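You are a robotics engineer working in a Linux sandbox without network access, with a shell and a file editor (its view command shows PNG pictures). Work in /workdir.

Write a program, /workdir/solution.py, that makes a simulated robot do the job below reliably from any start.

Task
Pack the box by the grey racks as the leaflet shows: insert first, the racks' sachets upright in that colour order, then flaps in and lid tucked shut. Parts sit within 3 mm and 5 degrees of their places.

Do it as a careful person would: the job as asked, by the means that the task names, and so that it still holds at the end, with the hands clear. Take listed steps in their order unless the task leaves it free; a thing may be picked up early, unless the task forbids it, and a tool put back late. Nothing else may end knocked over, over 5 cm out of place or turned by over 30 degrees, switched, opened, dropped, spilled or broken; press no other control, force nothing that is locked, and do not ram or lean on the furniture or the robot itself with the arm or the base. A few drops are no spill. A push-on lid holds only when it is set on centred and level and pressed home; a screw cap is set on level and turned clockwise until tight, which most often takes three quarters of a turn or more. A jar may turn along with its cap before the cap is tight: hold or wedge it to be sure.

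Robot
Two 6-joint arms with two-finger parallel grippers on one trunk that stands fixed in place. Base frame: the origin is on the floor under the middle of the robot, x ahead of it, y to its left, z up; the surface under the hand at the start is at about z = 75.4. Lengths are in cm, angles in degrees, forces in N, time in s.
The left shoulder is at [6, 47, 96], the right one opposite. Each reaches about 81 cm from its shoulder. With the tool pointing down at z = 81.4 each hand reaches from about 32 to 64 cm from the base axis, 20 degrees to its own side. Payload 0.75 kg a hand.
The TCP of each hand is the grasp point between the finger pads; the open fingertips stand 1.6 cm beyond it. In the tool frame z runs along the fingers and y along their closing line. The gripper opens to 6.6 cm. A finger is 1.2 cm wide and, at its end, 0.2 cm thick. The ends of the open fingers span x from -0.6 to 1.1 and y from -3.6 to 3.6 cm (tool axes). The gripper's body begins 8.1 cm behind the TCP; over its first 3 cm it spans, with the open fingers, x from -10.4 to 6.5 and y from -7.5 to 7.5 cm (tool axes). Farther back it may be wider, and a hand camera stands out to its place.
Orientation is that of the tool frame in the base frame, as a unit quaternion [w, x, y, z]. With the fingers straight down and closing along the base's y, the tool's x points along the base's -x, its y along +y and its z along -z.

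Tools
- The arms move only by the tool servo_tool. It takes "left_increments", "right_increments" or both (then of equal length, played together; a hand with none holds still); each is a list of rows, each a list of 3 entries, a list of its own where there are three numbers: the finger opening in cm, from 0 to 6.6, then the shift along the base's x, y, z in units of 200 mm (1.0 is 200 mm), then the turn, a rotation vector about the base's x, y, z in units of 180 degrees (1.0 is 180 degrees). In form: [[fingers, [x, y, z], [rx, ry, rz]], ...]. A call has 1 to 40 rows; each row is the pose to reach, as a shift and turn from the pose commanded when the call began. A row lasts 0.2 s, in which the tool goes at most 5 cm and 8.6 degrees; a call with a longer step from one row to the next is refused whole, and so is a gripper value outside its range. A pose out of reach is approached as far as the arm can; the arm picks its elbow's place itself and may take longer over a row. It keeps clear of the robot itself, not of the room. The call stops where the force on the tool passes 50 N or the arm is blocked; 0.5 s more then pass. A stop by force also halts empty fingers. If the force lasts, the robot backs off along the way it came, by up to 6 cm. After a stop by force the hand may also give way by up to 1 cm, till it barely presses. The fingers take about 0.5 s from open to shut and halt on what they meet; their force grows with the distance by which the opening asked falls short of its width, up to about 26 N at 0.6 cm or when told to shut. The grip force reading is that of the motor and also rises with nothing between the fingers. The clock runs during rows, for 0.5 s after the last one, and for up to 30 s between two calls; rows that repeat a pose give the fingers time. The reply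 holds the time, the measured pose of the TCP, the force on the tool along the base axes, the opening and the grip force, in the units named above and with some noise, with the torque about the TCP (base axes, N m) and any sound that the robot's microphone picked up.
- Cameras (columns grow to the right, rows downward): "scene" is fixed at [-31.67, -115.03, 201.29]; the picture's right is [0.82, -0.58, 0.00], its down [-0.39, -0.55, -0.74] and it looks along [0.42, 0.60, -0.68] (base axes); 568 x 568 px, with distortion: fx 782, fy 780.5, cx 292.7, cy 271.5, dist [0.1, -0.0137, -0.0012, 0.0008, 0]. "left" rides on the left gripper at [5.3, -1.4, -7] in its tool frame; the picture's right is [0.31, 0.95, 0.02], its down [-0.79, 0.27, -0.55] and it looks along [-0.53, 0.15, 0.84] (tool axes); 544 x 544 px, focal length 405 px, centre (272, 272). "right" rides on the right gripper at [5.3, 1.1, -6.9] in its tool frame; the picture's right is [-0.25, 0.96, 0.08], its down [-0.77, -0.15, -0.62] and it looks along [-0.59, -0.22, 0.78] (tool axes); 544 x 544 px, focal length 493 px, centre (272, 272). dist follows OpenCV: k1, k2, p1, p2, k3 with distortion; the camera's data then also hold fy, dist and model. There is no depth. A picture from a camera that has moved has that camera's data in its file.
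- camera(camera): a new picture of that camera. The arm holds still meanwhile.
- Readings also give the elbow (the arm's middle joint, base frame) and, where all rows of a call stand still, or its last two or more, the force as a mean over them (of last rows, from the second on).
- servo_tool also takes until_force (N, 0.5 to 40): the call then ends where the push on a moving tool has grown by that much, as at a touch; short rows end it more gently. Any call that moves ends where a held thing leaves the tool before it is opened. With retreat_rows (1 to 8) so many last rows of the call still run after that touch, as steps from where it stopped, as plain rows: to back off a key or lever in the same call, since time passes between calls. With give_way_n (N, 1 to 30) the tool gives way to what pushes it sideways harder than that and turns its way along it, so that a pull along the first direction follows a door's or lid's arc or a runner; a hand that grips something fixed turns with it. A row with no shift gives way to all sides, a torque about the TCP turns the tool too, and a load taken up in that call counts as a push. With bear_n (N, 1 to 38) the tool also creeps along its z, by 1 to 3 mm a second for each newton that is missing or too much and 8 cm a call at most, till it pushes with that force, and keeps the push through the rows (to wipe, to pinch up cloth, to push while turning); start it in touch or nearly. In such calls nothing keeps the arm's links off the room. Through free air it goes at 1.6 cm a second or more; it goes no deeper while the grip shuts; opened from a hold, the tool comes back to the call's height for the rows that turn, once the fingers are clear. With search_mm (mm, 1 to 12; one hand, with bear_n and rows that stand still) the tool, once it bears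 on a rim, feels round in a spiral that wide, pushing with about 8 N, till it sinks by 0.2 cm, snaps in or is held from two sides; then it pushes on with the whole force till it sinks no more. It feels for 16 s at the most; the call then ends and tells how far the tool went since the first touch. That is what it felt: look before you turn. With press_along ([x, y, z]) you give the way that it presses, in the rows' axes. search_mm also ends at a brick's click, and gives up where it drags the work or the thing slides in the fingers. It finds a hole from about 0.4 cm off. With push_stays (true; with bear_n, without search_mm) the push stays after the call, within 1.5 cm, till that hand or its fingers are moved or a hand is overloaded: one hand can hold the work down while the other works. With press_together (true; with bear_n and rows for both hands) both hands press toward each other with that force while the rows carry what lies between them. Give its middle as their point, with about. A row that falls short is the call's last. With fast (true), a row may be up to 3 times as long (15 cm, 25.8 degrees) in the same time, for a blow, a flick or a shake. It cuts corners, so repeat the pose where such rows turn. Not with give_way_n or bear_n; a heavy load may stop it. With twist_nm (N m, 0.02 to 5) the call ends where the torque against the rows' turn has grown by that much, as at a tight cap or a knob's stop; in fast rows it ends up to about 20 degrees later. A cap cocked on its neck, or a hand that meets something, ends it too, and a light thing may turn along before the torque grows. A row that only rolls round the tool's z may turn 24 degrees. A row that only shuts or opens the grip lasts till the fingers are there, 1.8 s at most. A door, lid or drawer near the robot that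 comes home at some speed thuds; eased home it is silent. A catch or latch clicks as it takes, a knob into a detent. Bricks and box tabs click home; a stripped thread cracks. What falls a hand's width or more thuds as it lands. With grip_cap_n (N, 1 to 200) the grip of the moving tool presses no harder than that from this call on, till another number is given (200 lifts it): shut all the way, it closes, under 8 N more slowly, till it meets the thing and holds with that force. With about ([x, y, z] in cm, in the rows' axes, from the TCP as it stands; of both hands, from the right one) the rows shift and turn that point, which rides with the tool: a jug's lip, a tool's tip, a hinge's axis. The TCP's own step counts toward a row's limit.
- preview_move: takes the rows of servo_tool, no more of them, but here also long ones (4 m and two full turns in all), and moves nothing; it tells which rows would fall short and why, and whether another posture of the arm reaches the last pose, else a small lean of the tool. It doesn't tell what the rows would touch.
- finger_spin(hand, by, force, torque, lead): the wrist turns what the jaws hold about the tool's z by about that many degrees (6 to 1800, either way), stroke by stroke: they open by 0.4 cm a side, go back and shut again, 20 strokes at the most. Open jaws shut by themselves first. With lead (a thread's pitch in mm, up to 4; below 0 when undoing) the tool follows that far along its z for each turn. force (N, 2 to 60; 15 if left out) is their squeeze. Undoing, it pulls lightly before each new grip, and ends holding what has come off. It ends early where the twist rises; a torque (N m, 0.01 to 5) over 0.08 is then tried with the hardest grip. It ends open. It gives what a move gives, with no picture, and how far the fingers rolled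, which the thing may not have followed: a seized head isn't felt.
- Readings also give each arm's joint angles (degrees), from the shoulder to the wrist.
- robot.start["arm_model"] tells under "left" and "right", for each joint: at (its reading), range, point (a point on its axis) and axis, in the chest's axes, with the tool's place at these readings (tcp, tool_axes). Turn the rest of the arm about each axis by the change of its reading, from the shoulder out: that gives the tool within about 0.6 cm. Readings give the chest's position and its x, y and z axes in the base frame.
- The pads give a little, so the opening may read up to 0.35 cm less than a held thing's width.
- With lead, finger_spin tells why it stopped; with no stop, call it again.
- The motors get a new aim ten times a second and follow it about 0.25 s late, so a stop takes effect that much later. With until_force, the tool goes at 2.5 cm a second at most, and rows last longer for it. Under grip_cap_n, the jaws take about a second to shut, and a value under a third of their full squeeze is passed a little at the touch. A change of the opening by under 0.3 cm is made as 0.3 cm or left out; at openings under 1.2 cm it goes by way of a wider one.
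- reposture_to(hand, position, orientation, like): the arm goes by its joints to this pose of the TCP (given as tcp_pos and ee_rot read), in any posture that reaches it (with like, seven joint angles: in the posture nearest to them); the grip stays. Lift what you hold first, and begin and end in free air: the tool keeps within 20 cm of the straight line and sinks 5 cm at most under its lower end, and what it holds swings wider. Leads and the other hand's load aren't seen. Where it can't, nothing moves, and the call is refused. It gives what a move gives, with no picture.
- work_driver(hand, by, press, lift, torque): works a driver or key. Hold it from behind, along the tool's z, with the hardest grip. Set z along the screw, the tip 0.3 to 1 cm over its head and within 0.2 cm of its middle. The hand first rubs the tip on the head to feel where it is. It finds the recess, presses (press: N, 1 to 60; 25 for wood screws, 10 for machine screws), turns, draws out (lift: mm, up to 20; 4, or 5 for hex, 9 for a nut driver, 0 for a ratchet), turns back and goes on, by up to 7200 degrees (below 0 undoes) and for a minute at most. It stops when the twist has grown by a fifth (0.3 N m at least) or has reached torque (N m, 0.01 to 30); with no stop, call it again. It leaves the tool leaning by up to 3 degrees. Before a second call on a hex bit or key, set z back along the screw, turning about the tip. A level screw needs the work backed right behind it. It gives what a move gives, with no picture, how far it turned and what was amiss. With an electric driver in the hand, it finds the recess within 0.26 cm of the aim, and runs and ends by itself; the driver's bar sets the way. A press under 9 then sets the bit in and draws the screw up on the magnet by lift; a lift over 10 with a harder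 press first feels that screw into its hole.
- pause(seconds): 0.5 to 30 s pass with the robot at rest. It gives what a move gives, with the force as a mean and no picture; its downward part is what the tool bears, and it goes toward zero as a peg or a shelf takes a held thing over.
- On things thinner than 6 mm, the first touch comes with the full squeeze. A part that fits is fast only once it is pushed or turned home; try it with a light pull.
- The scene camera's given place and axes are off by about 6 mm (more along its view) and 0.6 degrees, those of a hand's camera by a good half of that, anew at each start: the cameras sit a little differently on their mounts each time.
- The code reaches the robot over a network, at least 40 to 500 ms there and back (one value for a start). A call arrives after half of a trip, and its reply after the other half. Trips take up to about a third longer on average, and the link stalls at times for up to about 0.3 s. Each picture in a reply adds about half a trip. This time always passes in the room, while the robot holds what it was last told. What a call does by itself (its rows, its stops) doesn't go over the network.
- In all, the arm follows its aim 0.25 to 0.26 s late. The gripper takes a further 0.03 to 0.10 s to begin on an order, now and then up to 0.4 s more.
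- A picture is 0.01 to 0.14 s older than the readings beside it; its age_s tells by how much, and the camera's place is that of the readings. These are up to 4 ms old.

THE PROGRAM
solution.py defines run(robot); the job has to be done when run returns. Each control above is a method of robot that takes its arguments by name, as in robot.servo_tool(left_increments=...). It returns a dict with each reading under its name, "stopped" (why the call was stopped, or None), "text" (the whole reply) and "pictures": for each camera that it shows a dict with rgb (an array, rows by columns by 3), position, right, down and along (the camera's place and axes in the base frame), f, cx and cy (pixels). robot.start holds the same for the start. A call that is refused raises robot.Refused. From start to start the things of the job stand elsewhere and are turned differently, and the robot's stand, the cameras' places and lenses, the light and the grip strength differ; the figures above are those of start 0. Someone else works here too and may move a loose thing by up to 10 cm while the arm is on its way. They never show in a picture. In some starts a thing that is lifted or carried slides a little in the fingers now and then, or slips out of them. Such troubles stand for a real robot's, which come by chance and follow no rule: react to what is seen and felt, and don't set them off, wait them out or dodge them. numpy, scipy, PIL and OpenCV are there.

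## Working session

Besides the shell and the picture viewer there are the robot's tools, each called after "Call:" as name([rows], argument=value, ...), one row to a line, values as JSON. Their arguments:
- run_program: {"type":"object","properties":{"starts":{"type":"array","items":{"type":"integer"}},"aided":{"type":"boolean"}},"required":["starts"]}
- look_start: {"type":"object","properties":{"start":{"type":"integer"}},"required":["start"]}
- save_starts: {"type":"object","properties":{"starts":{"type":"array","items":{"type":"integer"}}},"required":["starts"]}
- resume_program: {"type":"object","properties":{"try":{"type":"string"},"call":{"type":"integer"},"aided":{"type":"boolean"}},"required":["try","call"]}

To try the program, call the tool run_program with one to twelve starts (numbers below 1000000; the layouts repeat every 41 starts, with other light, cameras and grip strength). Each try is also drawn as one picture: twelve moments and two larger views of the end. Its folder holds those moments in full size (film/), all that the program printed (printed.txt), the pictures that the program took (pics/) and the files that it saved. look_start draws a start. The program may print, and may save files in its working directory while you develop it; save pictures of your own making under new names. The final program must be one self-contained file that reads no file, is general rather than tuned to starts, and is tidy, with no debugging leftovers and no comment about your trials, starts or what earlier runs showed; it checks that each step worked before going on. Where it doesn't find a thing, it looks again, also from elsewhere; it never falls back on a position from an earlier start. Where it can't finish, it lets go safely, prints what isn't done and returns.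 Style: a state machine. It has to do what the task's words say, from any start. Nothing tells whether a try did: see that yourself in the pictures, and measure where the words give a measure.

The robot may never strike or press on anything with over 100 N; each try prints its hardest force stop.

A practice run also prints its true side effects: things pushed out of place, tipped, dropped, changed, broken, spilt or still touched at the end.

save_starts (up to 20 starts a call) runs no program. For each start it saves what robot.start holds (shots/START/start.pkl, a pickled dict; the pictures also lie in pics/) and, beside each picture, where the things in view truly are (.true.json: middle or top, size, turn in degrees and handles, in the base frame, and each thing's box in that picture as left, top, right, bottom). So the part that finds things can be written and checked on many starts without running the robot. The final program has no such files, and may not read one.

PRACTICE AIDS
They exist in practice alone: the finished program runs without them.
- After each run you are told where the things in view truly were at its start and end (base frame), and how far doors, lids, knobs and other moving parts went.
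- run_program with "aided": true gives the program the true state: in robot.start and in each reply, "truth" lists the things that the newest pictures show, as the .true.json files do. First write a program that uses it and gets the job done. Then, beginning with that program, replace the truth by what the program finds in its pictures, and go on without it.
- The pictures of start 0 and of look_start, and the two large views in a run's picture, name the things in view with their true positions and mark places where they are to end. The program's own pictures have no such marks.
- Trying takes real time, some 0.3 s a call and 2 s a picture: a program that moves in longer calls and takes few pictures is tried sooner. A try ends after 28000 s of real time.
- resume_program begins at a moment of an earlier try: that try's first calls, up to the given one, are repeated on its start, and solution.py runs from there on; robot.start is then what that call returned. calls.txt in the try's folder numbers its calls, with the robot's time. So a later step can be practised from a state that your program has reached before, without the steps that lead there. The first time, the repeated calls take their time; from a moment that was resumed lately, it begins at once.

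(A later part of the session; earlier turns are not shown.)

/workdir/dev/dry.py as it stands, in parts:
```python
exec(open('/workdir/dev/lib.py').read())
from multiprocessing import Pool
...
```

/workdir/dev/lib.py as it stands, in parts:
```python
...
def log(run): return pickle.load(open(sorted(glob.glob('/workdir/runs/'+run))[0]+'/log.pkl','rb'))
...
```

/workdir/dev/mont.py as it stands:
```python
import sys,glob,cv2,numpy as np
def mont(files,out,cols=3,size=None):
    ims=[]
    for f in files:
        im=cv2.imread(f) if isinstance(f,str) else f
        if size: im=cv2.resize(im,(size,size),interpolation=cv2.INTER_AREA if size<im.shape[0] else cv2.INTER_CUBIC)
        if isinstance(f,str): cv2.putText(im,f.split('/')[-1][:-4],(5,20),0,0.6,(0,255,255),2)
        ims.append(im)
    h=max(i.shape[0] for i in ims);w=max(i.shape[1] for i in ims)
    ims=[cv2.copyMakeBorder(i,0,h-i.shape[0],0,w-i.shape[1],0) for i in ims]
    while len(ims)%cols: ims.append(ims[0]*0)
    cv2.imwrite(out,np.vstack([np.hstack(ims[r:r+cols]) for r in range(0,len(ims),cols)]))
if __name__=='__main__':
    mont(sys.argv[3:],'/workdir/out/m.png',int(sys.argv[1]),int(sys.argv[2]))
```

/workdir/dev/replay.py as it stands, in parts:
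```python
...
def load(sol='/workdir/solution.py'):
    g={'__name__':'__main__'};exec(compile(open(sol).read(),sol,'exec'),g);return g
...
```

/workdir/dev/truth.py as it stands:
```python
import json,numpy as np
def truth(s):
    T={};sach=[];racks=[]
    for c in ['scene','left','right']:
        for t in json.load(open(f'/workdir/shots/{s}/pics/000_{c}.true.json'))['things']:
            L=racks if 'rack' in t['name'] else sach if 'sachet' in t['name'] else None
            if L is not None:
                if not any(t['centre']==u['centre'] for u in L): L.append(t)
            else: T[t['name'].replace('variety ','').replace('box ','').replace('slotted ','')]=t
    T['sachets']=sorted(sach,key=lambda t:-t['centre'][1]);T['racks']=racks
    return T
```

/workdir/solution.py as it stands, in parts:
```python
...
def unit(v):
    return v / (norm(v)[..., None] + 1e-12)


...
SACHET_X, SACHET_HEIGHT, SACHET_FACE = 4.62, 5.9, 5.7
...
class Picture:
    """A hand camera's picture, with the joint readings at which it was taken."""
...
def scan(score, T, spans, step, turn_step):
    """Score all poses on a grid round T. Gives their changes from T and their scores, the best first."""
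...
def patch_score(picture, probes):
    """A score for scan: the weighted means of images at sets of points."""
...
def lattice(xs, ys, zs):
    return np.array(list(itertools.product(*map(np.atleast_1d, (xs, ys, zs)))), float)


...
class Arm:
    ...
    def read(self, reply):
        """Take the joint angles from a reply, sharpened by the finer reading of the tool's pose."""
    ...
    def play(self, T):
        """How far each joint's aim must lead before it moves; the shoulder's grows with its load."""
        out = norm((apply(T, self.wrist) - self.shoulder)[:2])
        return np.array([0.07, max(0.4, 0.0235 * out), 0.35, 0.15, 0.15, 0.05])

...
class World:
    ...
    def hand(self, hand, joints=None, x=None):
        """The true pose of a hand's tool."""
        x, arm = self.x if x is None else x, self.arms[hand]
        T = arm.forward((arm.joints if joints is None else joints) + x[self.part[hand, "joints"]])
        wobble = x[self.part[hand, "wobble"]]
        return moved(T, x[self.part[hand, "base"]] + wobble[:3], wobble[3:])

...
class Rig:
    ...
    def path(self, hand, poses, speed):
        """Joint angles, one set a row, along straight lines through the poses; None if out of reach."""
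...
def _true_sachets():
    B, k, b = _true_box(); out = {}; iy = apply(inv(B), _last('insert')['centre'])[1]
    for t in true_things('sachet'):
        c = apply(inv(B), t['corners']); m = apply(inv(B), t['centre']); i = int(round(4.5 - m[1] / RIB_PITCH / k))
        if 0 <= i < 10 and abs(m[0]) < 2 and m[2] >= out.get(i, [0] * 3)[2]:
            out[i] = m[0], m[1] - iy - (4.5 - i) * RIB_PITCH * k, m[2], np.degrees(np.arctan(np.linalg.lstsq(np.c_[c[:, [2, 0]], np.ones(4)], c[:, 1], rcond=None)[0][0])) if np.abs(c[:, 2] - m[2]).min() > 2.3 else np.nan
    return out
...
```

View /workdir/out/m.png

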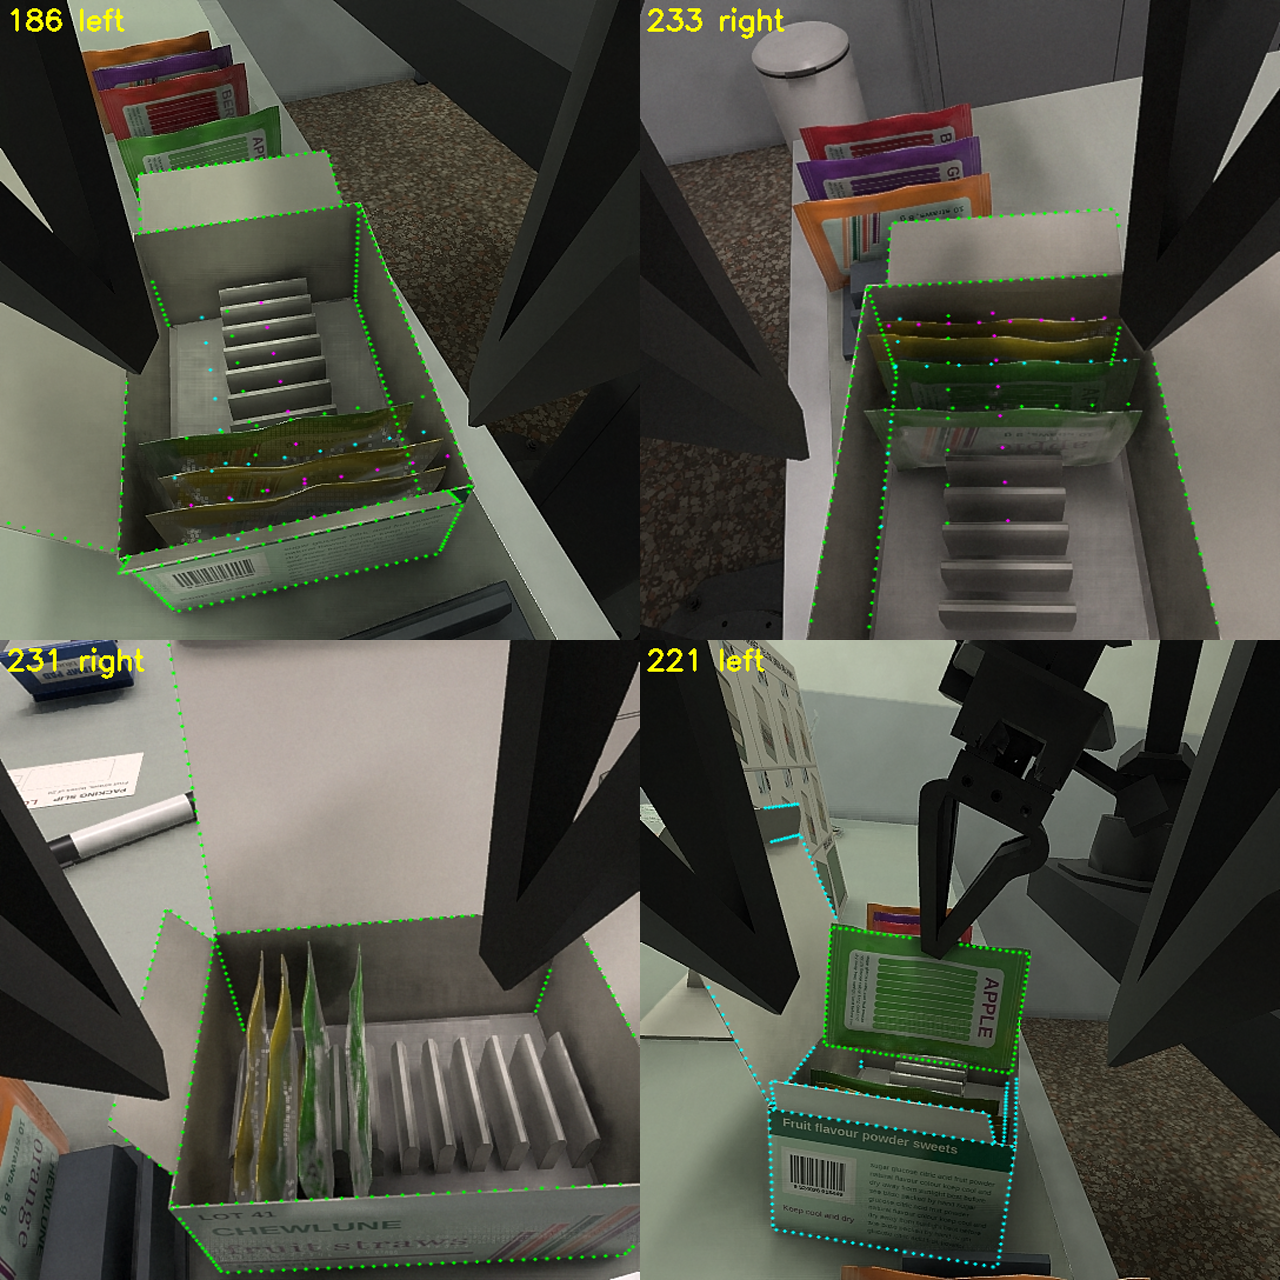

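```bash
cd /workdir && cat > dev/an12.py <<'E'
import sys;sys.path.insert(0,'dev');from replay import *
g=load('runs/042_start10/solution.py');D=[];g['D']=D
exec('''
_ss=search_sachet;_te=top_edge
def search_sachet(p,hue,T,spans,depth=3.2):
    global LAST
    if depth==1.0: LAST=p,T
    return _ss(p,hue,T,spans,depth)
def top_edge(p,hue,T):
    global AB
    AB=p,T;return _te(p,hue,T)
def top_note(job,s,*q):
    t=_true_sachets().get(s.slot,[np.nan]*4)
    if np.isfinite(t[0]) and abs(t[2]-3.3)<.15: D.append((s.slot,job.hand[0],s.hue,t[0]-job.scene.insert_in_box[0,3]/2,s.offset,[({k:p.__dict__[k] for k in ('rgb','log','focal','centre','free')},T) for p,T in (LAST,AB)]))
''',g)
play(g,'042_start10');pickle.dump(D,open('out/tops.pkl','wb'))
E
python3 dev/an12.py; cat > /tmp/a.py <<'E'
exec(open('/workdir/dev/lib.py').read())
D=pickle.load(open('out/tops.pkl','rb'))
def P(d):
    p=Picture.__new__(Picture);p.__dict__.update(d);return p
def ends(picture,hue,T,m,z1):
    ref=cv2.cvtColor(np.float32([[[hue%360,1,1]]]),cv2.COLOR_HSV2RGB)[0,0];ref=unit(ref-ref.mean())
    im=np.log(picture.rgb+10)@ref
    zs=-np.linspace(.25,z1,10);pts=lambda d:lattice(np.outer([1,-1],SACHET_X+d*np.array([.3,.65,1])).ravel(),0,zs)
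    c,s=scan(patch_score(picture,[(im,pts(-m),1),(im,pts(m),-1)]),T,(.55,0,0,0,0,0),.02,1)
    return c[0][0],s[0]
t=np.array([d[3] for d in D]);print(t)
for m,z1 in((.12,1),(.2,1),(.2,1.6),(.3,1.3)):
    r=np.array([ends(P(d[5][0][0]),d[2],d[5][0][1],m,z1) for d in D]);e=r[:,0]-t
    print(m,z1,np.median(np.abs(e)),(np.abs(e)>.15).sum(),len(e))
    if m==.2 and z1>1: print(e,r[:,1],''.join(d[1] for d in D))
E
python3 /tmp/a.py | sed -E 's/  +/ /g; s/0\././g'
```

```text
[-.23 -.23 .05 . -.4 -.02 -.4 .18 -.08 -.32 .21 -.32 .21 -.03 -.08 -.32 -.2 -.03 -.32 -.2 -.03 -.2 -.08 .11 -.32 -.03 .35 -.11 .35 -.11 .35 .3 .39
 -.12]
.12 1 .10294200107181212 13 34
.2 1 .11743304167036667 14 34
.2 1.6 .13745206609489152 14 34
[ .08 .18 .12 -.02 .14 -.43 -.15 -.05 -.1 .15 -.03 .24 -.03 .13 .08 .32 .01 .23 .28 .01 .21 .65 -.04 -.11 .82 .15 . .15 .02 .09 .02 .25 -.18
 .3 ] [.13 .22 .16 .2 .38 .04 .11 .18 .25 .25 .26 .19 .11 .08 .17 .17 .1 .07 .19 .11 .07 .09 .06 .05 .11 .05 .23 .23 .2 .21 .22 .05 .06 .15] lrrrrllllllrrrrrrrrrrllllllrrrrllr
.3 1.3 .14427606472055193 16 34
```

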